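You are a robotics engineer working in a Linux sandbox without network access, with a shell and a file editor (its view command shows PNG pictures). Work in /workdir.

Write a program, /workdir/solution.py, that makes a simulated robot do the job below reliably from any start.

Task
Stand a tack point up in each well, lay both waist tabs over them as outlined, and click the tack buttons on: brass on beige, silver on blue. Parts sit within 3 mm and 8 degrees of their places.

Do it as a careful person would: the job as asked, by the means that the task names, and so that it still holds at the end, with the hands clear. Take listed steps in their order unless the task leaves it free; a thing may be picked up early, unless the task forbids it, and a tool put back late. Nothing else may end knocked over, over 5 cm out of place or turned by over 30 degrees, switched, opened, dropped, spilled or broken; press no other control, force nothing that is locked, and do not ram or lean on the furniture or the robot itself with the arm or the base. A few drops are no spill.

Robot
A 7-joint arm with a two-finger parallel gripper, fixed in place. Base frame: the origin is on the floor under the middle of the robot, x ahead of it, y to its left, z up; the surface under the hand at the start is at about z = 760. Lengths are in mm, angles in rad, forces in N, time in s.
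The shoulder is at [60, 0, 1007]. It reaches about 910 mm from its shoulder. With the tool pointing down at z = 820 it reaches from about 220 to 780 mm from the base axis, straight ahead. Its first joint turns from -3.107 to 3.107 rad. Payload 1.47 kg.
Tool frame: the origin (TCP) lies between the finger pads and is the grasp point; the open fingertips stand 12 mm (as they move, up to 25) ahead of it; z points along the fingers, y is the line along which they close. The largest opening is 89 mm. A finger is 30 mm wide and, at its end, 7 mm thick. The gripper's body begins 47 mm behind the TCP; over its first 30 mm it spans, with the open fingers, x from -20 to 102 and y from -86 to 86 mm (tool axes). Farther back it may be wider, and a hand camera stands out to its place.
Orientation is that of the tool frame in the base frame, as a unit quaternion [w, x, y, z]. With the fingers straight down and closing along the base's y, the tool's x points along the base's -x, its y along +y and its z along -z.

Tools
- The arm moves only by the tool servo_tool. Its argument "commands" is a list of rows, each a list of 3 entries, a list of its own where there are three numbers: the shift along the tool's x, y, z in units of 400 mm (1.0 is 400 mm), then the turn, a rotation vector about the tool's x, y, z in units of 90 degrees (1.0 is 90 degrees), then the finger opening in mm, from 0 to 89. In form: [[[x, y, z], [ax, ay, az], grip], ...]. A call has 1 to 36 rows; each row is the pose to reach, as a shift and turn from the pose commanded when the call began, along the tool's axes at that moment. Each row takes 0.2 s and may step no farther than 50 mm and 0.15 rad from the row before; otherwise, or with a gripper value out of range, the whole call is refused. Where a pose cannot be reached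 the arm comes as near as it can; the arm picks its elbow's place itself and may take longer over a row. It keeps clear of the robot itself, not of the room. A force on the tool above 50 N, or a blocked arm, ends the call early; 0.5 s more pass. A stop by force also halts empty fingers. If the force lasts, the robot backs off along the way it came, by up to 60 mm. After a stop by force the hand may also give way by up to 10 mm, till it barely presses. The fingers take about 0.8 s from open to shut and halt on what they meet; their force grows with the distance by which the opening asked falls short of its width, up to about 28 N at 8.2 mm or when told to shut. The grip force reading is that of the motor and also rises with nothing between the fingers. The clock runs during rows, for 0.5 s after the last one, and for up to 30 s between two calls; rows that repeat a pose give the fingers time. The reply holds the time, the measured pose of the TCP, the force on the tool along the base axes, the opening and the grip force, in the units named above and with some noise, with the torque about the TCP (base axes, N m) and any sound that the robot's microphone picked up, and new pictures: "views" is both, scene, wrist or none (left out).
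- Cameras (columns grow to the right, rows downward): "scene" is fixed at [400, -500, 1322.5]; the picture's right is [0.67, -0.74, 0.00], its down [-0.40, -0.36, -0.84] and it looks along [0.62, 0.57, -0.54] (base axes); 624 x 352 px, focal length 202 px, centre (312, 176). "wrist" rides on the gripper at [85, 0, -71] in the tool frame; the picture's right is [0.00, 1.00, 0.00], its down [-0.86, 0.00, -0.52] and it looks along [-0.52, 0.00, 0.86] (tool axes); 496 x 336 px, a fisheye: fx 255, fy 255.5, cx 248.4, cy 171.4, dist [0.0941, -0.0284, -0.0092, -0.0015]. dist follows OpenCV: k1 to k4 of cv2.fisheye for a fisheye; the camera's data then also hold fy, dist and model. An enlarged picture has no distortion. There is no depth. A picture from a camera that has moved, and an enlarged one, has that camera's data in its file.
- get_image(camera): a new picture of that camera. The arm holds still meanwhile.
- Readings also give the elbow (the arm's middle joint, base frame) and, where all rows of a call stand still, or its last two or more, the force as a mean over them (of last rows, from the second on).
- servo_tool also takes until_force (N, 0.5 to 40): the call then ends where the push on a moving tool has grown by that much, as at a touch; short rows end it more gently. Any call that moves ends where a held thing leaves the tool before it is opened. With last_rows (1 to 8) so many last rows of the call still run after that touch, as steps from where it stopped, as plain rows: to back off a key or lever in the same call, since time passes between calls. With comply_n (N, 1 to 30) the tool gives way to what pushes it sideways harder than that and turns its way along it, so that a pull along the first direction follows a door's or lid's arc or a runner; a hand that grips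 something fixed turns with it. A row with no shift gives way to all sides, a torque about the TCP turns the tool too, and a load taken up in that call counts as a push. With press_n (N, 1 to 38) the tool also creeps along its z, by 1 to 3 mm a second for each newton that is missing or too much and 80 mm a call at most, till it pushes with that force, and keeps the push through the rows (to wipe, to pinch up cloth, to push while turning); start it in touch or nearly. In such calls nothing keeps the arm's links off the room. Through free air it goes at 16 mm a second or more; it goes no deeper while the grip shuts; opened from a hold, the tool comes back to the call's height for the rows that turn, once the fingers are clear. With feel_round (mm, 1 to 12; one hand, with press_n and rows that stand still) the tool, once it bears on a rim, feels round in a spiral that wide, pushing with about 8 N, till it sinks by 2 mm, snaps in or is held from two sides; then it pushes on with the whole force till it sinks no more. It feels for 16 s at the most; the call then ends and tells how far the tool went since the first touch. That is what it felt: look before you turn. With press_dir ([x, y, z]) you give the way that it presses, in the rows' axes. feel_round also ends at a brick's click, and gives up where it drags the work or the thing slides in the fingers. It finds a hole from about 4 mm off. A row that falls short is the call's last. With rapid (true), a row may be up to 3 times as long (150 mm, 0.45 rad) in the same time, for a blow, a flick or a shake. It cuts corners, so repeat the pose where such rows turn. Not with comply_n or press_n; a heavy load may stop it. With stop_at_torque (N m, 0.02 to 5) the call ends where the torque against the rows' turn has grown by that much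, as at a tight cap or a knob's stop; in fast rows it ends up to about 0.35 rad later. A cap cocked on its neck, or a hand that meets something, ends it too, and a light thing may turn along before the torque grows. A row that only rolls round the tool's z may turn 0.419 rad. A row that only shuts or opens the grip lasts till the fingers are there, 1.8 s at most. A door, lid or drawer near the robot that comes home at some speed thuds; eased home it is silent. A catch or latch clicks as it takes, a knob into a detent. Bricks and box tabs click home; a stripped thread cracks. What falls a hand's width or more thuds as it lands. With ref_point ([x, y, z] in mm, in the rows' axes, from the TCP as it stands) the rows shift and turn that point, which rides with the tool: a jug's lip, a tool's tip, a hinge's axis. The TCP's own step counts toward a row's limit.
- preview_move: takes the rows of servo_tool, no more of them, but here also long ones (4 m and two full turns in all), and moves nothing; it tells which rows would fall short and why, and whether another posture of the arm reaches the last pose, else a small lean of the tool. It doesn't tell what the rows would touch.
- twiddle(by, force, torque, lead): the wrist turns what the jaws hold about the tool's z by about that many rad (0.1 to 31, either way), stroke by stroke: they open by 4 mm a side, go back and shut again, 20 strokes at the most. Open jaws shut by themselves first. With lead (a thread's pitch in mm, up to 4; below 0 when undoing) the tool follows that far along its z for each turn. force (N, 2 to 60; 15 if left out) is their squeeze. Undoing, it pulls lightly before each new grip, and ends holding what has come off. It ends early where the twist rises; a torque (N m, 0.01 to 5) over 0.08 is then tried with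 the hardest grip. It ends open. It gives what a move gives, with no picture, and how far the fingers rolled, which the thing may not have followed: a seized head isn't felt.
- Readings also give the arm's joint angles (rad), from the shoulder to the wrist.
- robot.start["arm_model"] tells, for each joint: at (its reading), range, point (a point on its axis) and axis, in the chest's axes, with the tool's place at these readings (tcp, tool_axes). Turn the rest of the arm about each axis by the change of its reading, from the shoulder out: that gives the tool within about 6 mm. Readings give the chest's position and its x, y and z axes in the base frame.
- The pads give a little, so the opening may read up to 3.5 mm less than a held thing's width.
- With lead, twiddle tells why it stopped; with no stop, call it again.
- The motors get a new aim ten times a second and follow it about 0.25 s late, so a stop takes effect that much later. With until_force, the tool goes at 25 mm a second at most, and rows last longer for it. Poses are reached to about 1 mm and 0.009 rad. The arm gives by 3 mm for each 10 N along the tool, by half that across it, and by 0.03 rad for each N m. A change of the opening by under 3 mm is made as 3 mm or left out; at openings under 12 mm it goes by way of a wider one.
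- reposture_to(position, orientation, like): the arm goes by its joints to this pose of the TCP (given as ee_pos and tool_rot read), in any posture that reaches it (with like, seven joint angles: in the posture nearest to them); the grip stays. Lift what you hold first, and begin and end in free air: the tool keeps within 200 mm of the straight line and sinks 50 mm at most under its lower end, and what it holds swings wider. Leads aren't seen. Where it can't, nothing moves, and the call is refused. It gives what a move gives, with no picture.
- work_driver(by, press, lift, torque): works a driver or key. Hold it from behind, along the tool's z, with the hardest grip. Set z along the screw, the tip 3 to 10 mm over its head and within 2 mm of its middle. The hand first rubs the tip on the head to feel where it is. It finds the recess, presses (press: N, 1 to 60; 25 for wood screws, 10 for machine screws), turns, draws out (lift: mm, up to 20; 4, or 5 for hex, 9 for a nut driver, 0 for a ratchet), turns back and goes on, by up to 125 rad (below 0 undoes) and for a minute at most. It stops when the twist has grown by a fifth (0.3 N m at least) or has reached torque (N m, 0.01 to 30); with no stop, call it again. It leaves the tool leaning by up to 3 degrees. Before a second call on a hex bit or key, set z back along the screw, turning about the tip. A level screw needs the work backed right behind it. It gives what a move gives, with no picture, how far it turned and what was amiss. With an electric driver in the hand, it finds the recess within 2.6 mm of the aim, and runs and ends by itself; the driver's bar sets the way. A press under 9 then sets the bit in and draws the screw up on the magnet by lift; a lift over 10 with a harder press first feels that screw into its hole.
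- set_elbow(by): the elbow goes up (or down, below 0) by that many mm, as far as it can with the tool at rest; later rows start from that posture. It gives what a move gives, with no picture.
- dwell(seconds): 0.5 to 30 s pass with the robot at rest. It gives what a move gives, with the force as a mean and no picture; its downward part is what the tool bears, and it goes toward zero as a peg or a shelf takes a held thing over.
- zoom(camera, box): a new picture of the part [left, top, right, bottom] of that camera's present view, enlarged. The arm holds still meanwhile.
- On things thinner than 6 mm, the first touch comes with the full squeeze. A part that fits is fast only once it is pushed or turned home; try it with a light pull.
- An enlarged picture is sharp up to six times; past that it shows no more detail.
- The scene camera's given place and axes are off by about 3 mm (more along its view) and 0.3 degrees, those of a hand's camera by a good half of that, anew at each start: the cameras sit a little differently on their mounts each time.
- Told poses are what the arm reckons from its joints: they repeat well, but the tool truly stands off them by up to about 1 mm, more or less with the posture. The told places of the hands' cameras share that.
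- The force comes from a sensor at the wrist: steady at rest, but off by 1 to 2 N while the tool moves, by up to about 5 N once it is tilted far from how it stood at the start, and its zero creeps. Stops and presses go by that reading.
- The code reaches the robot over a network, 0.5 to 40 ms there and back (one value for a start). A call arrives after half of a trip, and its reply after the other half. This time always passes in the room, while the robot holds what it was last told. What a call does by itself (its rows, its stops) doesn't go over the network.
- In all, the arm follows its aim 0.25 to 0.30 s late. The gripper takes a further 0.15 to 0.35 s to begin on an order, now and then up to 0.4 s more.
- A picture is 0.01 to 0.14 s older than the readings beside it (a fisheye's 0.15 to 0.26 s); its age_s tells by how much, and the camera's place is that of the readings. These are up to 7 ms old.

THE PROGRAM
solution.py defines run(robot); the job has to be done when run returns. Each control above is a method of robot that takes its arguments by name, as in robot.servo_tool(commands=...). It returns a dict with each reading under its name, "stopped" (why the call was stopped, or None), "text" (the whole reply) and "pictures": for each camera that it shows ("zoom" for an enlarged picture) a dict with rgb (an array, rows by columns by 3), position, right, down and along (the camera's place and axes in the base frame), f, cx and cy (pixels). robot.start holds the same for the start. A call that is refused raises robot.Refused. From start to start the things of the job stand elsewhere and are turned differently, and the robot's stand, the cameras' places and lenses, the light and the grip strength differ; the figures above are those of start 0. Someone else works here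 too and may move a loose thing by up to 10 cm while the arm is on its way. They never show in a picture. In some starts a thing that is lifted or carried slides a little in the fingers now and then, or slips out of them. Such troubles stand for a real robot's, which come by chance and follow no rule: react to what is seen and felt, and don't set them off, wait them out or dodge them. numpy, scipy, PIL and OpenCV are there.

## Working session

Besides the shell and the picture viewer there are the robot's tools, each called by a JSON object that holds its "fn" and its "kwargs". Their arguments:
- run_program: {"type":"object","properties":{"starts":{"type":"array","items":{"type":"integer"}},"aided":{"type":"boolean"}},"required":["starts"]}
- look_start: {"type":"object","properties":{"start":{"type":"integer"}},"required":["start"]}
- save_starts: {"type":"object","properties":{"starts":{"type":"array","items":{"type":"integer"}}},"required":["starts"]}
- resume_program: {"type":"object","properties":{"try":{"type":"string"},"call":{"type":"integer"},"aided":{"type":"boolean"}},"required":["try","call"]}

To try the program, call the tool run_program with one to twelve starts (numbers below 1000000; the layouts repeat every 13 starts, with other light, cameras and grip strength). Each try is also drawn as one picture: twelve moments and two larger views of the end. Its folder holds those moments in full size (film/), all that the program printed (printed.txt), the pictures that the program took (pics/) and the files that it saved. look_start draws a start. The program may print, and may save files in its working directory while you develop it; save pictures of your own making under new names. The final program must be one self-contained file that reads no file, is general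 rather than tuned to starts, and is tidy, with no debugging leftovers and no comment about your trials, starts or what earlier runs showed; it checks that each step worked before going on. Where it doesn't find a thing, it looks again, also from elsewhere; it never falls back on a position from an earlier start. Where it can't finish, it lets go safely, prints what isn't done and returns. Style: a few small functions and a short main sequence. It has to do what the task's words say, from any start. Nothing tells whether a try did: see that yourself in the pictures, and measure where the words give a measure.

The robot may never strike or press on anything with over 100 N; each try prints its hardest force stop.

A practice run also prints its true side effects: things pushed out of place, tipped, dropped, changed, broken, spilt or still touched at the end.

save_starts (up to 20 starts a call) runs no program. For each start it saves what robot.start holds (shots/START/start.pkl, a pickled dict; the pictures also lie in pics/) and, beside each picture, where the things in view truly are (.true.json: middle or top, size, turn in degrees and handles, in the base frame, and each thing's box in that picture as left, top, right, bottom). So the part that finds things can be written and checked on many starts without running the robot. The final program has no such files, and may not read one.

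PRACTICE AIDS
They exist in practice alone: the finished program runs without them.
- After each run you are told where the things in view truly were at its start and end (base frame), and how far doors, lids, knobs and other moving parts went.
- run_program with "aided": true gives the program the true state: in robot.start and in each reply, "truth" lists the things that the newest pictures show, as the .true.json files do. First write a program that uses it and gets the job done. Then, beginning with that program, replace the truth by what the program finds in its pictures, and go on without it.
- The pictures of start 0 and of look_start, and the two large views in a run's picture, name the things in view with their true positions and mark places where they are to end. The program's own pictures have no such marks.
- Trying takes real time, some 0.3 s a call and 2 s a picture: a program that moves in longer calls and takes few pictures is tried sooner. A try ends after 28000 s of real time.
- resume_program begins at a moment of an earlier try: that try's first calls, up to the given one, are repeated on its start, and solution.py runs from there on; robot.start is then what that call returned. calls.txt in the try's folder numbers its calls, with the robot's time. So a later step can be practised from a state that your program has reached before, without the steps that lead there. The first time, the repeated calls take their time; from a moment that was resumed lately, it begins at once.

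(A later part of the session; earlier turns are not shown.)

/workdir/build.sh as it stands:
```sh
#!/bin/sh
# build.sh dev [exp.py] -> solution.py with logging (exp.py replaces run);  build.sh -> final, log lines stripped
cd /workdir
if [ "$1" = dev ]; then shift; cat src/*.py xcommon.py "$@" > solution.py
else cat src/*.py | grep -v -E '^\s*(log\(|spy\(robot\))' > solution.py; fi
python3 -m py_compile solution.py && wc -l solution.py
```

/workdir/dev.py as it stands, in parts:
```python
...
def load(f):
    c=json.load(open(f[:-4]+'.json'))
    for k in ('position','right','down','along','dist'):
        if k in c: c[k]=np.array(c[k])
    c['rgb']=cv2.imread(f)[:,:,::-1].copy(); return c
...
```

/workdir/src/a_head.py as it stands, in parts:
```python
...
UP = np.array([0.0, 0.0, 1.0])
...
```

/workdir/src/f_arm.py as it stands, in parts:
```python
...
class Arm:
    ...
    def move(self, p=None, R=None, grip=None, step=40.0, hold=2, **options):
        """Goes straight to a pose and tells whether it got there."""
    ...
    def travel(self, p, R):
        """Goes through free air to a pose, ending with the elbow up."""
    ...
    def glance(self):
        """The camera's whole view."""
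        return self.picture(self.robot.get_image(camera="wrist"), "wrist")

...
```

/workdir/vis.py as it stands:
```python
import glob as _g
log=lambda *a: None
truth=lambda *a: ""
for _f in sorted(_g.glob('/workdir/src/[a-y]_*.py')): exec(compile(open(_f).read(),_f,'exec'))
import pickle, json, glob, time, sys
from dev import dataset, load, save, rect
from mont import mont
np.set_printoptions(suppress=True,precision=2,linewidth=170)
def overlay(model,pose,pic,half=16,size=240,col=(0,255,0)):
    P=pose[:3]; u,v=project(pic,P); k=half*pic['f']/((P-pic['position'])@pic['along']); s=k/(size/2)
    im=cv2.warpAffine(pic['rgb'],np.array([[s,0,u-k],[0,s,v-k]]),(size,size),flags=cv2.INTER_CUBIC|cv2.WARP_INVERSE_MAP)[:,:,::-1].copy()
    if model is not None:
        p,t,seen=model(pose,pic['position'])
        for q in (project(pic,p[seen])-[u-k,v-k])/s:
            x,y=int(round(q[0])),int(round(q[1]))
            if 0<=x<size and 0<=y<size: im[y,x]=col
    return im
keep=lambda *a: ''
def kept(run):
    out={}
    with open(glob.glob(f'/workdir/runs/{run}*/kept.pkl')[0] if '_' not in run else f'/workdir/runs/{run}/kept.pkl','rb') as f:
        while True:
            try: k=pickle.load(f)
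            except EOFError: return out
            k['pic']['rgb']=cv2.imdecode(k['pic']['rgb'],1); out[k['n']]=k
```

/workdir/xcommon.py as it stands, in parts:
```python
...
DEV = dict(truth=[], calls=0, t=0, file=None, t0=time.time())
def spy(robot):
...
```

```bash
cd /workdir && grep -h "REFUSED" runs/01[2-4]*/log.txt | cut -c1-220 | sort | uniq -c | sort -rn | head -20; grep -n -B3 -A6 "pop" runs/014_start38/log.txt | cut -c1-170 | head -40; python3 - <<'E'
import pickle,json,glob,numpy as np
s=pickle.load(open('shots/0/start.pkl','rb'))
print(json.dumps(s['arm_model'])[:1800]); print([k for k in s])
E
```

```text
      4 1101 1830   REFUSED reposture_to it found no way there; nothing moved
      2  104  196   REFUSED reposture_to it found no way there; nothing moved
      1  591  939   REFUSED reposture_to it found no way there; nothing moved
      1  444  738   REFUSED reposture_to it found no way there; nothing moved
      1  442  735   REFUSED reposture_to it found no way there; nothing moved
      1  406  670   REFUSED reposture_to it found no way there; nothing moved
      1  404  668   REFUSED reposture_to it found no way there; nothing moved
      1  303  518   REFUSED reposture_to it found no way there; nothing moved
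      1  301  516   REFUSED reposture_to it found no way there; nothing moved
      1  299  513   REFUSED reposture_to it found no way there; nothing moved
      1   13   25   REFUSED reposture_to it found no way there; nothing moved
      1    1    1   REFUSED reposture_to it found no way there; nothing moved
343- 916 1528   lower [0.1  0.39 0.3 ] [0.0, -0.7, 0.6] 
344- 917 1530 shut 18.30 [0.3, -0.7, 0.8]
345- 919 1534 picked (18.30 T:silver [ 0.1 -1.2  0.4] tilt 52)
346: 920 1536    heard: pop
347- 922 1538 jig 0.58 0.39 [-9.2  -1.92] 1.89
348- 922 1538 jigpic #71
349- 925 1541 jig anew 0.64 [244.92 462.83 773.06   2.28   0.     0.  ]
350- 929 1546 jig 0.82 0.71 [ 0.51 -0.27] -0.08
351- 929 1546 jigpic #72
352- 930 1546 upright 8 -inf 0.88 [-0.14 -0.19  0.  ] T:copper [ 0.3 -1.4 -4.1] tilt 0 #73
{"at": [0.58154, -0.10786, -0.01693, 2.06996, -0.00262, 1.17984, -2.5775], "range": [[-3.05433, 3.05433], [-2.02458, 2.05949], [-3.05433, 3.05433], [-0.05236, 3.15905], [-3.05433, 3.05433], [-1.65806, 3.10669], [-3.05433, 3.05433]], "point": [[60.0, 0.0, 0.0], [60.0, 0.0, 0.0], [33.6, -17.3, 291.3], [77.7, 10.6, 296.9], [370.1, 195.9, 238.0], [370.1, 195.9, 238.0], [434.3, 236.6, 141.0]], "axis": [[0.0, 0.0, 1.0], [-0.5493, 0.8356, 0.0], [-0.09, -0.0591, 0.9942], [-0.5351, 0.8448, 0.0018], [0.7806, 0.4953, -0.3813], [-0.536, 0.8442, -0.0006], [0.0002, -0.0006, -1.0]], "slides": [false, false, false, false, false, false, false], "tcp": [434.3, 236.5, -8.8], "tool_axes": [[-1.0, -0.0016, -0.0002], [-0.0016, 1.0, -0.0006], [0.0002, -0.0006, -1.0]]}
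['stopped', 'text', 't', 'ee_pos', 'tool_rot', 'force', 'torque', 'opening', 'finger_force', 'joint angles', 'elbow', 'chest position', 'chest axes', 'pictures', 'arm_model']
```

```bash
cd /workdir && cat t_plan.py | head -40; cat dev.py | head -40
```

```text
from vis import *
class B:
    pass
for s in (26,27,28,29,30,32,35,37,38):
    d=pickle.load(open(f'runs/011_start{s}/survey.pkl','rb'))
    bench=Bench.__new__(Bench); bench.jig=d['jig']
    class A:
        def look(self,P,half): return min(d['log'],key=lambda l:np.linalg.norm(l['P']-P))['wide']
    bench.arm=A()
    out=[]
    for t in d['things']:
        if 'tack' not in t['name']: continue
        kind=COPPER if 'copper' in t['name'] else BRASS
        P=np.array(t['centre'])+[0,0,0.5]
        for az in ((0,2,4) if t['tilt'] else (0,)):
            part=Part(kind,np.r_[P,np.radians(t['tilt'])*heading(az)[:2]])
            t0=time.time()
            try: g=choose_grasp(bench,part,[])
            except Unfinished as e: print(e); continue
            if g.upright_at or t['tilt']: print(s,t['name'][:6],t['tilt'],'r',round(bench.distance(P)),round(np.linalg.norm((P-SHOULDER)[:2])),'pitch',round(np.degrees(np.arctan2(g.R[2,0],-g.R[2,2]))),'yz',g.R[2,1].round(2),'alpha',round(np.degrees(g.upright_at)),((P-g.p)@g.R).round(1),round(time.time()-t0,1))
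import numpy as np, cv2, pickle, json, glob
from base import *
def load(f):
    c=json.load(open(f[:-4]+'.json'))
    for k in ('position','right','down','along','dist'):
        if k in c: c[k]=np.array(c[k])
    c['rgb']=cv2.imread(f)[:,:,::-1].copy(); return c
def rect(pic, c, yaw, w, h, s):
    xs=np.arange(-w/2,w/2,s); ys=np.arange(h/2,-h/2,-s)
    X,Y=np.meshgrid(xs,ys); co,si=np.cos(yaw),np.sin(yaw)
    P=np.stack([c[0]+co*X-si*Y,c[1]+si*X+co*Y,np.full_like(X,c[2])],-1)
    uv=project(pic,P).astype(np.float32)
    return cv2.remap(pic['rgb'],uv[...,0],uv[...,1],cv2.INTER_CUBIC)
def save(f,im): cv2.imwrite(f,np.ascontiguousarray(im[:,:,::-1]))
def dataset(run):
    log,things=pickle.load(open(f'{run}/log.pkl','rb'))
    zs=sorted(glob.glob(f'{run}/pics/*zoom.png')); ws=sorted(glob.glob(f'{run}/pics/*wrist.png')); k=0
    for l in log:
        if l['tag']=='wide': f=ws[1]
        else: f=zs[k]; k+=1
        l['file']=f; l['pic']['rgb']=cv2.imread(f)[:,:,::-1].copy()
    assert k==len(zs),(k,len(zs))
    return log,things
```

```bash
cd /workdir && cat > exp10.py <<'E'
def resumed(robot):
    spy(robot)
    r = robot.dwell(seconds=0.5); r['pictures'] = robot.get_image(camera='wrist')['pictures']
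    robot.start = r; arm = Arm(robot); DEV.update(arm=arm); return arm
def run(robot):
    arm = resumed(robot); arm.grip = 0.0
    R = arm.R
    base = arm.p - [0.77, 0.51, 6.65]
    def tack():
        arm.glance()
        t = min((t for t in DEV['truth'] if 'copper' in t['name']), key=lambda t: np.linalg.norm(np.array(t['centre']) - arm.p - 23 * arm.R[:, 2]))
        j = [t['centre'] for t in DEV['truth'] if 'jig' in t['name']]
        return (np.array(t['centre']) - arm.p) @ arm.R, t['tilt'], j
    print(tack())
    for off, opts in (((1.5, 0), dict(press_n=3, feel_round=3)), ((0, 1.5), dict(press_n=3, feel_round=3)), ((-1.5, 0), dict(press_n=5, feel_round=2)), ((0, -1.8), dict(press_n=2, feel_round=3)), ((0, 0), dict(press_n=3, feel_round=3))):
        p = base + np.r_[off, 0]
        arm.move(p + 6 * UP, R)
        arm.move(p - 3 * UP, step=1.0, until_force=3)
        t0 = arm.reply['t']
        print(off, opts, 'touch', arm.p - base, arm.reply['force'])
        arm.move(hold=4, **opts)
        print('   ', arm.p - base, arm.reply['force'], round(arm.reply['t'] - t0, 1), arm.reply['stopped'], tack())
        arm.move(arm.p + 8 * UP, R, step=3)
E
./build.sh dev exp10.py
```

```text
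1138 solution.py
```

{"fn": "resume_program", "kwargs": {"try": "014_start29", "call": 76, "aided": true}}

```text
start 29: the program ran to its end; ended at 213 s after 28 calls; force stops 0; side effects: tab tack2 is still touched; picture: runs/015_start29/film.png
truly, at the start (base frame, mm): button jig middle [407.0, 403.0, 766.0], turned -50.0 degrees; beige waist tab middle [292.0, 479.0, 774.0], turned 46.0 degrees; copper tack middle [571.0, 164.0, 767.0], turned -116.0 degrees; copper tack middle [529.0, 341.0, 773.0], turned -11.0 degrees; blue waist tab middle [239.0, 528.0, 774.0], turned 46.0 degrees; copper tack middle [670.0, 286.0, 767.0], turned -35.0 degrees; copper tack middle [329.0, 287.0, 767.0], turned -29.0 degrees; copper tack middle [657.0, 342.0, 770.0], turned -170.0 degrees; brass tack button middle [572.0, 381.0, 765.0], turned -117.0 degrees; brass tack button middle [619.0, 329.0, 765.0], turned -166.0 degrees; brass tack button middle [380.0, 242.0, 765.0], turned -111.0 degrees; silver tack button middle [620.0, 221.0, 765.0], turned 126.0 degrees; silver tack button middle [412.0, 172.0, 765.0], turned -134.0 degrees; silver tack button middle [533.0, 419.0, 765.0], turned 124.0 degrees; green button board middle [520.0, 259.0, 763.0], turned -45.0 degrees; pencil middle [649.0, 366.0, 764.0], turned -51.0 degrees
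truly, at the end (base frame, mm): button jig middle [407.0, 403.0, 766.0], turned -50.0 degrees; beige waist tab middle [292.0, 479.0, 774.0], turned 46.0 degrees; copper tack middle [348.0, 420.0, 785.0], turned -91.0 degrees; blue waist tab middle [239.0, 528.0, 774.0], turned 46.0 degrees; copper tack middle [329.0, 287.0, 767.0], turned -29.0 degrees; brass tack button middle [572.0, 381.0, 765.0], turned -117.0 degrees; brass tack button middle [619.0, 329.0, 765.0], turned -166.0 degrees; brass tack button middle [380.0, 242.0, 765.0], turned -111.0 degrees; silver tack button middle [412.0, 172.0, 765.0], turned -134.0 degrees; silver tack button middle [533.0, 419.0, 765.0], turned 124.0 degrees; tab rest middle [263.0, 501.0, 766.0], turned -44.0 degrees; denim patch middle [456.0, 552.0, 763.0], its own corners [[404.0, 537.0, 761.0], [467.0, 508.0, 761.0], [507.0, 566.0, 761.0], [445.0, 594.0, 761.0]], 100% lying open; green button board middle [520.0, 259.0, 763.0], turned -45.0 degrees; twill facing strip middle [562.0, 529.0, 763.0], its own corners [[464.0, 488.0, 761.0], [502.0, 446.0, 761.0], [656.0, 574.0, 766.0], [619.0, 616.0, 761.0]], 100% lying open; twill pocket piece middle [389.0, 666.0, 761.0], its own corners [[291.0, 661.0, 761.0], [383.0, 575.0, 761.0], [482.0, 669.0, 761.0], [389.0, 756.0, 761.0]], 100% lying open; empty bobbin middle [514.0, 634.0, 770.0], turned -45.0 degrees
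(array([11.14,  0.49, 26.09]), 0, [[407.0, 403.0, 766.0]])
(1.5, 0) {'press_n': 3, 'feel_round': 3} touch [ 0.97 -0.29  5.35] [-0.4, 0.1, 0.6]
    [-1.83 -1.19  3.45] [1.2, -1.0, 3.7] 17.4 None (array([12.57,  0.06, 24.96]), 11, [[407.0, 403.0, 766.0]])
(0, 1.5) {'press_n': 3, 'feel_round': 3} touch [-0.53  0.61  5.05] [0.3, -0.3, 0.5]
    [0.47 0.81 2.55] [0.1, -0.9, 0.6] 14.2 stopped in row 5: it sank and bears again, or is held from two sides; the commanded pose is now the measured one (array([11.78,  0.2 , 25.01]), 0, [[407.0, 403.0, 766.0]])
(-1.5, 0) {'press_n': 5, 'feel_round': 2} touch [-0.73  0.21  2.15] [0.4, -0.7, 1.0]
    [-1.23 -1.39  2.15] [0.9, 0.2, 0.8] 6.3 stopped in row 5: it sank and bears again, or is held from two sides; the commanded pose is now the measured one (array([11.85,  0.4 , 24.91]), 4, [[407.0, 403.0, 766.0]])
(0, -1.8) {'press_n': 2, 'feel_round': 3} touch [-0.23 -1.09  2.35] [-1.0, 0.3, 0.8]
    [-0.43 -0.99  1.65] [0.3, 0.4, 0.4] 13.7 stopped in row 5: it sank and bears again, or is held from two sides; the commanded pose is now the measured one (array([12.12,  0.65, 24.24]), 1, [[407.0, 403.0, 766.0]])
(0, 0) {'press_n': 3, 'feel_round': 3} touch [-0.23  0.31  1.95] [-0.4, -0.2, 0.6]
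    [-0.23 -0.99  1.75] [0.2, 0.3, 0.5] 5.9 stopped in row 5: it sank and bears again, or is held from two sides; the commanded pose is now the measured one (array([12.08,  0.77, 24.27]), 0, [[407.0, 403.0, 766.0]])
```

```bash
cd /workdir && python3 stats.py 012 014 | grep -E "lag|put" ; cat > exp11.py <<'E'
def resumed(robot):
    spy(robot)
    r = robot.dwell(seconds=0.5); r['pictures'] = robot.get_image(camera='wrist')['pictures']
    robot.start = r; arm = Arm(robot); DEV.update(arm=arm); return arm
def run(robot):
    arm = resumed(robot); arm.grip = 0.0
    R = arm.R
    base = arm.p + 15 * UP
    rng = np.random.default_rng(0)
    def e(): return (arm.p - arm.aim[0])
    def tip(): return ((arm.p + 30 * arm.R[:, 2]) - (arm.aim[0] + 30 * arm.aim[1][:, 2]))[:2]
    for k in range(6):
        p = base + np.r_[rng.uniform(-30, 30, 2), 0]
        arm.travel(p + 40 * UP, R); out = [tip()]
        arm.move(p + 8 * UP, until_force=6); out.append(tip())
        arm.move(p + 3 * UP, step=1.5, until_force=3); out.append(tip())
        arm.move(hold=4); out.append(tip())
        arm.move(hold=8); out.append(tip())
        arm.move(p, step=1, until_force=3); out.append(tip())
        print('S', *out)
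        arm.move(p + 20 * UP)
        arm.travel(p + 3 * UP, R); out = [tip()]
        arm.move(p + 1.5 * UP, step=.5, until_force=3); out.append(tip())
        arm.move(p, step=.5, until_force=3); out.append(tip())
        arm.travel(p - 2 * UP, R); out.append(tip())
        print('R', *out)
E
./build.sh dev exp11.py
```

```text
after lag                    n= 53 [0.13 0.13 0.17 0.2 ] med 0.43 [0.82 0.92 0.93 1.15]
button put                   n= 19 [0.24 0.28 0.37 0.93] med 1.41 [5.25 5.72 6.55 9.95]
lag                          n= 53 [0.1  0.12 0.13 0.16] med 0.39 [0.68 0.72 0.74 0.74]
tab put                      n=  4 [-0.46  0.13  1.06  1.47]
tack put                     n= 29 [-1.09 -0.75 -0.01  0.04] med 0.35 [2.63 2.65 3.27 3.93]
1141 solution.py
```

{"fn": "resume_program", "kwargs": {"try": "014_start29", "call": 76}}

```text
start 29: the program ran to its end; ended at 260 s after 86 calls; force stops 0; side effects: tab tack2 is still touched; picture: runs/016_start29/film.png
truly, at the start (base frame, mm): button jig middle [407.0, 403.0, 766.0], turned -50.0 degrees; beige waist tab middle [292.0, 479.0, 774.0], turned 46.0 degrees; copper tack middle [571.0, 164.0, 767.0], turned -116.0 degrees; copper tack middle [529.0, 341.0, 773.0], turned -11.0 degrees; blue waist tab middle [239.0, 528.0, 774.0], turned 46.0 degrees; copper tack middle [670.0, 286.0, 767.0], turned -35.0 degrees; copper tack middle [329.0, 287.0, 767.0], turned -29.0 degrees; copper tack middle [657.0, 342.0, 770.0], turned -170.0 degrees; brass tack button middle [572.0, 381.0, 765.0], turned -117.0 degrees; brass tack button middle [619.0, 329.0, 765.0], turned -166.0 degrees; brass tack button middle [380.0, 242.0, 765.0], turned -111.0 degrees; silver tack button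 middle [620.0, 221.0, 765.0], turned 126.0 degrees; silver tack button middle [412.0, 172.0, 765.0], turned -134.0 degrees; silver tack button middle [533.0, 419.0, 765.0], turned 124.0 degrees; green button board middle [520.0, 259.0, 763.0], turned -45.0 degrees; pencil middle [649.0, 366.0, 764.0], turned -51.0 degrees
truly, at the end (base frame, mm): button jig middle [407.0, 403.0, 766.0], turned -50.0 degrees; beige waist tab middle [292.0, 479.0, 774.0], turned 46.0 degrees; copper tack middle [571.0, 164.0, 767.0], turned -116.0 degrees; copper tack middle [367.0, 391.0, 794.0], turned -96.0 degrees; blue waist tab middle [239.0, 528.0, 774.0], turned 46.0 degrees; copper tack middle [329.0, 287.0, 767.0], turned -29.0 degrees; brass tack button middle [572.0, 381.0, 765.0], turned -117.0 degrees; brass tack button middle [619.0, 329.0, 765.0], turned -166.0 degrees; brass tack button middle [380.0, 242.0, 765.0], turned -111.0 degrees; silver tack button middle [412.0, 172.0, 765.0], turned -134.0 degrees; silver tack button middle [533.0, 419.0, 765.0], turned 124.0 degrees; tab rest middle [263.0, 501.0, 766.0], turned -44.0 degrees; denim patch middle [456.0, 552.0, 763.0], its own corners [[404.0, 537.0, 761.0], [467.0, 508.0, 761.0], [507.0, 566.0, 761.0], [445.0, 594.0, 761.0]], 100% lying open; green button board middle [520.0, 259.0, 763.0], turned -45.0 degrees; twill facing strip middle [562.0, 529.0, 763.0], its own corners [[464.0, 488.0, 761.0], [502.0, 446.0, 761.0], [656.0, 574.0, 766.0], [619.0, 616.0, 761.0]], 100% lying open; twill pocket piece middle [389.0, 666.0, 761.0], its own corners [[291.0, 661.0, 761.0], [383.0, 575.0, 761.0], [482.0, 669.0, 761.0], [389.0, 756.0, 761.0]], 100% lying open
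S [0.31 0.05] [-0.09 -0.25] [-0.19 -0.25] [-0.09 -0.25] [-0.09 -0.25] [ 0.01 -0.05]
R [ 0.08 -0.09] [-0.12 -0.09] [ 0.08 -0.09] [-0.02 -0.09]
S [0.13 0.01] [0.2  0.23] [0.23 0.51] [0.23 0.51] [0.23 0.51] [ 0.33 -0.49]
R [0.03 0.11] [0.33 0.11] [0.03 0.01] [0.13 0.01]
S [0.4  0.04] [-0.2   0.14] [-0.2  -0.06] [-0.2  -0.06] [-0.2  -0.06] [-0.2  -0.06]
R [-0.22 -0.11] [-0.52  0.09] [-0.32 -0.11] [-0.52  0.19]
S [-0.02 -0.21] [0.08 0.09] [ 0.18 -0.01] [0.18 0.09] [0.18 0.09] [0.28 0.19]
R [-0.32 -0.11] [-0.32 -0.21] [-0.42 -0.11] [-0.32 -0.01]
S [-0.04  0.05] [-0.14 -0.65] [ 0.06 -0.15] [ 0.06 -0.05] [ 0.06 -0.05] [0.06 0.05]
R [-0.04  0.15] [-0.04  0.05] [0.16 0.05] [0.26 0.35]
S [-0.17 -0.2 ] [0.08 0.31] [0.28 0.21] [0.28 0.31] [0.28 0.31] [0.38 0.51]
R [-0.52 -0.12] [-0.58 -0.04] [-0.68  0.16] [ 0.27 -0.53]
```

```bash
cd /workdir && for r in 012_start0 014_start29 014_start37 014_start38; do echo $r; grep -E "upright (8|11) |button put|in hand|picked" runs/$r/log.txt | awk '/upright 8/{f=1} f' | grep -v "tab in" | sed 's/  */ /g; s/\[ /[/g' | grep -B3 -A1 -E "button put [2-9]" | cut -c1-110; done
```

```text
012_start0
014_start29
 720 1120 upright 8 -inf 0.80 [0.98 -1.24 0. ] T:copper [0.2 -0.7 -4.1] tilt 0 #69
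 721 1120 upright 11 -inf 0.78 [2.71 1.13 0. ] T:brass [1.3 0.1 -1. ] tilt 0 #70
 721 1120 in hand [-10.68 -0.12 25.2 ] [-7.88 0.76 25.2 ]
 726 1130 button put 2.67 0
 730 1134 upright 11 -inf 0.86 [-1.03 -0.88 0. ] T:brass [-1.8 -0.4 0.4] tilt 0 #71
--
 940 1488 upright 8 -inf 0.92 [0.16 -0.75 0. ] T:copper [-0.2 -0.4 -4.1] tilt 0 #89
 941 1488 upright 11 -inf 0.83 [2.19 0.02 0. ] T:silver [0.3 -0.5 -1.1] tilt 0 #90
 941 1488 in hand [-0.08 -0.52 23.38] [1.6 0.88 23.38]
 946 1498 button put 2.18 0
 950 1503 upright 11 -inf 0.85 [0. -0.17 0. ] T:silver [-0.4 -0.6 0.4] tilt 0 #91
014_start37
014_start38
 836 1387 upright 8 -inf 0.90 [-0.31 0.34 0. ] T:copper [-0.6 -1. -4.1] tilt 0 #64
 837 1387 upright 11 -inf 0.74 [0.7 0.72 0. ] T:silver [-0.5 -0.8 -0.6] tilt 0 #65
 837 1387 in hand [11.68 -0.55 23.66] [12.68 -0.63 23.66]
 842 1397 button put 2.48 0
 846 1402 upright 11 -inf 0.86 [-0.84 -0.73 0. ] T:silver [-0.3 -1.4 0.4] tilt 0 #66
--
 930 1546 upright 8 -inf 0.88 [-0.14 -0.19 0. ] T:copper [0.3 -1.4 -4.1] tilt 0 #73
 931 1546 upright 11 -inf 0.40 [3.65 3.84 0. ] T:silver [6.3 4.9 3.5] tilt 73 #74
 931 1546 in hand [-13.09 -0.39 24.7 ] [-13.09 -0. 24.7 ]
 936 1555 button put 6.55 0
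 940 1560 upright 11 -inf 0.13 [2.73 -2.66 0. ] T:copper [0.5 -1.2 -6.6] tilt 0 #75
--
1069 1781 upright 8 -inf 0.88 [-0.06 -0.18 0. ] T:copper [0.4 -1.6 -4.1] tilt 0 #77
1070 1781 upright 11 -inf 0.61 [1.87 3.54 0. ] T:silver [0.5 -0.4 -0.6] tilt 20 #78
1070 1781 in hand [-0.39 0.14 25.79] [3.37 -1.25 25.8 ]
1075 1790 button put 9.95 0
1079 1795 upright 11 -inf 0.30 [1.44 -2.92 0. ] T:copper [0.5 -1.4 -6.6] tilt 0 #79
```

```bash
cd /workdir && grep -hE "^ *[0-9]+ +[0-9]+ tab (near|in hand|put|[0-9])" runs/01[24]*/log.txt | sed 's/  */ /g; s/\[ /[/g' | cut -d' ' -f4- | cut -c1-150; python3 - <<'E'
import json,glob,numpy as np
for s in range(13):
    f=glob.glob(f'shots/{s}/pics/*scene*.true.json')
    T=json.load(open(f[0])); T=T if isinstance(T,list) else T.get('things',T)
    j=[t for t in T if 'jig' in t['name']]
    print(s, [(round(np.hypot(t['centre'][0]-60,t['centre'][1])), t['centre'][2]) for t in j], [ (round(np.hypot(t['centre'][0]-60,t['centre'][1])),round(np.hypot(*(np.array(t['centre'])-j[0]['centre'])[:2]))) for t in T if 'waist' in t['name']] if j else '')
E
```

```text
tab 0.92 0.81 [257.98 610.64 776.16] [49.48 0.23 0.34] T:beige [2. 0.4 -2.2] tilt 0 yaw 50.0
tab near 0.96 0.79 [258.24 610.85 776.16] [49.42 0.23 0.34] T:beige [1.8 0.2 -0.2] tilt 0 yaw 50.0
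tab in hand 0.71 [3.38 0.02 19.04] [2.41 0.15 19.49] [-0.26 -0.16 0.07] T:beige [1.1 0.1 -0. ] tilt 0 yaw -45.0
tab put 1.06
tab 0.91 0.77 [203.48 657.32 776.23] [49.43 0.14 0.08] T:blue [1.5 0.7 -2.2] tilt 0 yaw 50.0
tab near 0.96 0.78 [203.37 657.18 776.23] [49.42 0.14 0.08] T:blue [1.6 0.8 -0.2] tilt 0 yaw 50.0
tab in hand 0.71 [3.6 0.26 18.49] [3.28 0.21 19.08] [-0.02 0.14 0.33] T:blue [2.1 0.2 0.7] tilt 0 yaw -46.0
tab put 1.47
tab 0.81 0.66 [388.79 555.91 777.5 ] [314.48 1.4 -1.42] T:blue [2.2 -1.9 -2.5] tilt 0 yaw -45.0
tab near 0.79 0.68 [388.64 556. 777.5 ] [314.42 1.4 -1.42] T:blue [2.4 -2. -0.5] tilt 0 yaw -45.0
tab in hand 0.70 [-3.71 -0.37 19.2 ] [-4.09 -0.3 20.91] [1.79 -0.11 0.06] T:blue [-3.5 0.9 1.6] tilt 2 yaw -45.0
tab put 0.13
tab 0.79 0.66 [388.96 555.49 777.31] [314.42 1.53 -1.6 ] T:blue [2. -1.5 -2.3] tilt 0 yaw -46.0
tab near 0.77 0.67 [389.56 555.05 777.31] [314.4 1.53 -1.6 ] T:blue [1.4 -1. -0.3] tilt 0 yaw -46.0
tab in hand 0.71 [-3.74 -0.07 19.69] [-3.52 -0.15 21.61] [1.24 0.14 -0.01] T:blue [-2.2 0.1 1.8] tilt 2 yaw -46.0
tab put -0.46
tab 0.89 0.65 [194.91 619.28 776.38] [47.44 1.1 1.14] T:beige [1.1 0.7 -2.4] tilt 0 yaw 47.0
tab near 0.96 0.65 [195.09 619.43 776.38] [47.41 1.1 1.14] T:beige [0.9 0.6 -0.4] tilt 0 yaw 47.0
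tab in hand 0.57 [3.25 -0.11 18.84] [2.3 0.18 19.05] [-2.15 0.19 -0.21] T:beige [2.1 0. 0.2] tilt 1 yaw -39.0
tab 0.90 0.66 [291.47 478.1 775.57] [46.13 0.54 0.6 ] T:beige [0.5 0.9 -1.6] tilt 0 yaw 46.0
tab near 0.96 0.72 [291.51 477.77 775.57] [46.08 0.54 0.6 ] T:beige [0.5 1.2 0.4] tilt 0 yaw 46.0
tab in hand 0.65 [3.48 0.39 19.43] [3.3 -0.17 17.23] [-0.81 0.17 0.28] T:beige [1.2 0.4 0.2] tilt 1 yaw -50.0
tab 0.90 0.67 [292.16 478.1 775.67] [45.88 0.54 0.57] T:beige [-0.2 0.9 -1.7] tilt 0 yaw 46.0
tab near 0.96 0.72 [291.98 477.77 775.67] [45.85 0.54 0.57] T:beige [0. 1.2 0.3] tilt 0 yaw 46.0
tab in hand 0.66 [3.27 -0.06 18.44] [3.52 -0.13 18.29] [-0.83 0.21 0.58] T:beige [1. 0.2 -0.3] tilt 1 yaw -50.0
tab 0.90 0.67 [239.12 527.8 775.91] [46.15 0.21 0.13] T:blue [-0.1 0.2 -1.9] tilt 0 yaw 47.0
tab near 0.97 0.75 [238.98 527.25 775.91] [46.1 0.21 0.13] T:blue [0. 0.8 0.1] tilt 0 yaw 47.0
tab in hand 0.72 [2.79 0.29 19. ] [2.91 -0.43 19.09] [-0.16 -0.1 0.33] T:blue [1.7 0.4 -0.1] tilt 0 yaw -50.0
tab 0.93 0.68 [239.9 526.86 775.53] [45.81 0.25 0.25] T:blue [0.1 0.1 -1.5] tilt 0 yaw 46.0
tab near 0.97 0.73 [239.95 526.41 775.53] [45.73 0.25 0.25] T:blue [0. 0.6 0.5] tilt 0 yaw 46.0
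tab in hand 0.73 [3.55 0.22 18.77] [3.74 -0.53 18.65] [-0.46 -0.08 0.34] T:blue [0.8 0.9 -0.4] tilt 1 yaw -50.0
tab 0.91 0.67 [239.95 527.04 775.74] [45.76 0.24 0.23] T:blue [0. 1. -1.7] tilt 0 yaw 46.0
tab near 0.97 0.76 [240. 526.96 775.74] [45.68 0.24 0.23] T:blue [0. 1. 0.3] tilt 0 yaw 46.0
tab in hand 0.73 [3.48 0.22 18.56] [3.13 -0.72 18.52] [-0.19 -0.06 0.41] T:blue [1.2 1.2 -0.4] tilt 1 yaw -50.0
tab 0.91 0.70 [53.75 446.69 776.12] [98.07 -0.18 0.88] T:beige [-0.8 2.3 -2.1] tilt 0 yaw 98.0
tab near 0.97 0.69 [53.41 446.38 776.12] [98.1 -0.18 0.88] T:beige [-0.4 2.6 -0.1] tilt 0 yaw 98.0
tab in hand 0.61 [3.28 -0.3 19.19] [4.28 0.96 18.16] [-1.43 0.23 0. ] T:beige [1.7 -0.4 0.5] tilt 1 yaw -3.0
tab 0.92 0.65 [52.93 445.89 775.84] [97.98 -0.28 1.11] T:beige [-0.9 2.1 -1.8] tilt 0 yaw 98.0
tab near 0.97 0.67 [52.56 445.88 775.84] [97.98 -0.28 1.11] T:beige [-0.6 2.1 0.2] tilt 0 yaw 98.0
tab in hand 0.62 [3.7 0.28 18.34] [4.4 0.3 18.39] [-1.95 0.39 0.22] T:beige [1.6 -0.3 -0.4] tilt 1 yaw -3.0
tab 0.93 0.68 [53.3 446.07 775.89] [98.14 -0.13 0.97] T:beige [-0.3 1.9 -1.9] tilt 0 yaw 98.0
tab near 0.97 0.67 [52.86 445.87 775.89] [98.2 -0.13 0.97] T:beige [0.1 2.1 0.1] tilt 0 yaw 98.0
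tab in hand 0.62 [3.53 -0.09 19.22] [4.65 0.26 19.13] [-1.9 0.3 0.45] T:beige [0.9 0. 0.2] tilt 1 yaw -3.0
tab 0.92 0.68 [53.24 445.76 775.88] [97.92 -0.14 0.89] T:beige [-0.2 2.2 -1.9] tilt 0 yaw 98.0
tab near 0.97 0.68 [52.92 445.74 775.88] [97.96 -0.14 0.89] T:beige [0.1 2.3 0.1] tilt 0 yaw 98.0
tab in hand 0.61 [3.33 -0.3 18.83] [3.97 0.71 18.57] [-1.56 0.12 0.03] T:beige [1.1 -0.8 0.4] tilt 1 yaw -3.0
tab 0.92 0.71 [53.52 446.53 776.73] [97.81 -0.05 0.67] T:beige [-0.5 1.5 -2.7] tilt 0 yaw 98.0
tab near 0.97 0.71 [52.95 446.47 776.73] [97.84 -0.05 0.67] T:beige [0.1 1.5 -0.7] tilt 0 yaw 98.0
tab in hand 0.62 [3.3 -0.3 19.09] [3.71 0.28 19.5 ] [-1.5 0.14 0.07] T:beige [1.4 -0.3 0.3] tilt 1 yaw -3.0
tab 0.92 0.68 [53.93 445.53 775.88] [98.26 -0.16 1.05] T:beige [-0.9 2.5 -1.9] tilt 0 yaw 98.0
tab near 0.97 0.67 [53.45 445.24 775.88] [98.31 -0.16 1.05] T:beige [-0.4 2.8 0.1] tilt 0 yaw 98.0
tab in hand 0.62 [3.25 -0.32 18.63] [4.13 0.57 18.34] [-1.53 0.07 0.12] T:beige [2. -0.4 0.2] tilt 1 yaw -3.0
tab 0.90 0.78 [178.2 595.83 775.85] [28.91 0.54 0.42] T:beige [1.8 -0.8 -1.9] tilt 0 yaw 29.0
tab near 0.98 0.81 [178.95 595.68 775.85] [28.86 0.54 0.42] T:beige [1.1 -0.7 0.1] tilt 0 yaw 29.0
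tab in hand 0.72 [3.53 0.55 18.95] [4.15 0.5 19.36] [-0.64 -0.06 0.18] T:beige [-0.2 -0.8 -0.3] tilt 1 yaw 131.0
tab 0.91 0.74 [143.01 658.62 775.76] [28.89 0.56 0.41] T:blue [2. -0.6 -1.8] tilt 0 yaw 29.0
tab near 0.97 0.80 [143.45 658.84 775.76] [28.83 0.56 0.41] T:blue [1.6 -0.8 0.2] tilt 0 yaw 29.0
tab in hand 0.67 [3.46 -0.17 18.74] [4.39 0.51 19.06] [-0.95 -0.08 0.2 ] T:blue [-0.2 -0.4 -0.2] tilt 1 yaw 131.0
0 [(612, 766.0)] [(643, 132), (674, 204)]
1 [(568, 766.0)] [(612, 138), (644, 210)]
2 [(627, 766.0)] [(635, 152), (674, 221)]
3 [(532, 766.0)] [(532, 138), (558, 209)]
4 [(561, 766.0)] [(650, 150), (697, 221)]
5 [(580, 766.0)] [(573, 158), (601, 228)]
6 [(580, 766.0)] [(606, 149), (634, 221)]
7 [(572, 766.0)] [(648, 147), (688, 220)]
8 [(668, 766.0)] [(660, 163), (694, 232)]
9 [(562, 766.0)] [(638, 144), (673, 215)]
10 [(552, 766.0)] [(545, 136), (574, 207)]
11 [(493, 766.0)] [(449, 147), (445, 219)]
12 [(505, 766.0)] [(607, 153), (663, 225)]
```

```bash
cd /workdir && grep -hE "^ *[0-9]+ +[0-9]+ (press|touch)" runs/014*/log.txt | sed 's/  */ /g; s/\[ /[/g' | cut -d' ' -f4- | cut -c1-90 | head -42; grep -h " shut " runs/01[24]*/log.txt | awk '{print $4}' | sort -n | uniq -c | tr '\n' ';'
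```

```text
touch [-0.96 -0.45 1.41]
press 15 [-0.6, -2.9, 14.9] [-0.06 1.25 0.21] 0 None
press 22 [-1.5, -3.2, 22.9] [-0.26 0.65 -0.39] 1 None
touch [0.12 0.3 1.41]
press 15 [-0.7, -3.0, 14.6] [0.22 0.5 0.31] 0 None
press 22 [-1.3, -3.0, 23.0] [-0.18 0.1 -0.79] 1 None
touch [0.23 0.26 1.11]
press 15 [-1.1, -3.0, 14.9] [0.73 0.86 0.01] 0 None
press 22 [-0.5, -2.4, 21.9] [0.43 0.46 -0.59] 1 None
touch [0.2 0.67 1.11]
press 15 [-1.7, -3.0, 15.9] [0.5 1.17 0.31] 0 None
press 22 [-0.1, -2.9, 22.4] [-0.3 0.77 -0.59] 1 None
touch [0.32 0.21 1.41]
press 15 [-1.2, -2.7, 14.9] [0.42 1.31 0.31] 0 None
press 22 [-1.4, -2.8, 21.8] [0.12 1.41 -0.39] 1 None
touch [0.41 0.63 1.41]
press 15 [-1.6, -2.3, 15.5] [0.81 1.23 -0.39] 1 None
touch [-0.34 0.65 1.38]
press 15 [-1.8, -2.7, 14.5] [-0.84 1.25 0.08] 0 None
press 22 [-2.4, -3.2, 21.8] [-1.14 0.65 -0.52] 1 None
touch [-0.46 0.54 1.38]
press 15 [-2.7, -2.6, 14.5] [-0.56 0.84 0.48] 0 None
press 22 [-1.4, -2.0, 22.3] [-0.66 0.64 -0.42] 1 None
touch [0.42 0.27 1.38]
press 15 [-1.5, -1.8, 14.3] [-0.08 1.47 0.58] 0 None
press 22 [-1.0, -2.5, 21.0] [-0.48 1.67 0.28] 0 None
press 30 [-1.0, -2.9, 29.9] [-0.28 1.17 -0.72] 1 None
touch [-0.53 -0.24 1.28]
press 15 [-1.5, -1.8, 14.3] [0.47 0.76 -0.32] 1 None
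touch [-0.08 -0.54 1.28]
press 15 [-0.9, -2.6, 14.4] [0.22 1.86 0.18] 0 None
press 22 [-0.9, -3.0, 21.9] [0.32 1.66 -0.42] 1 None
      9 0.00;      5 3.80;      7 3.90;     14 4.00;      7 4.10;      4 13.60;      1 14.00;      1 18.00;      2 18.30;      3 18.40;      5 18.80;      9 18.90;
```

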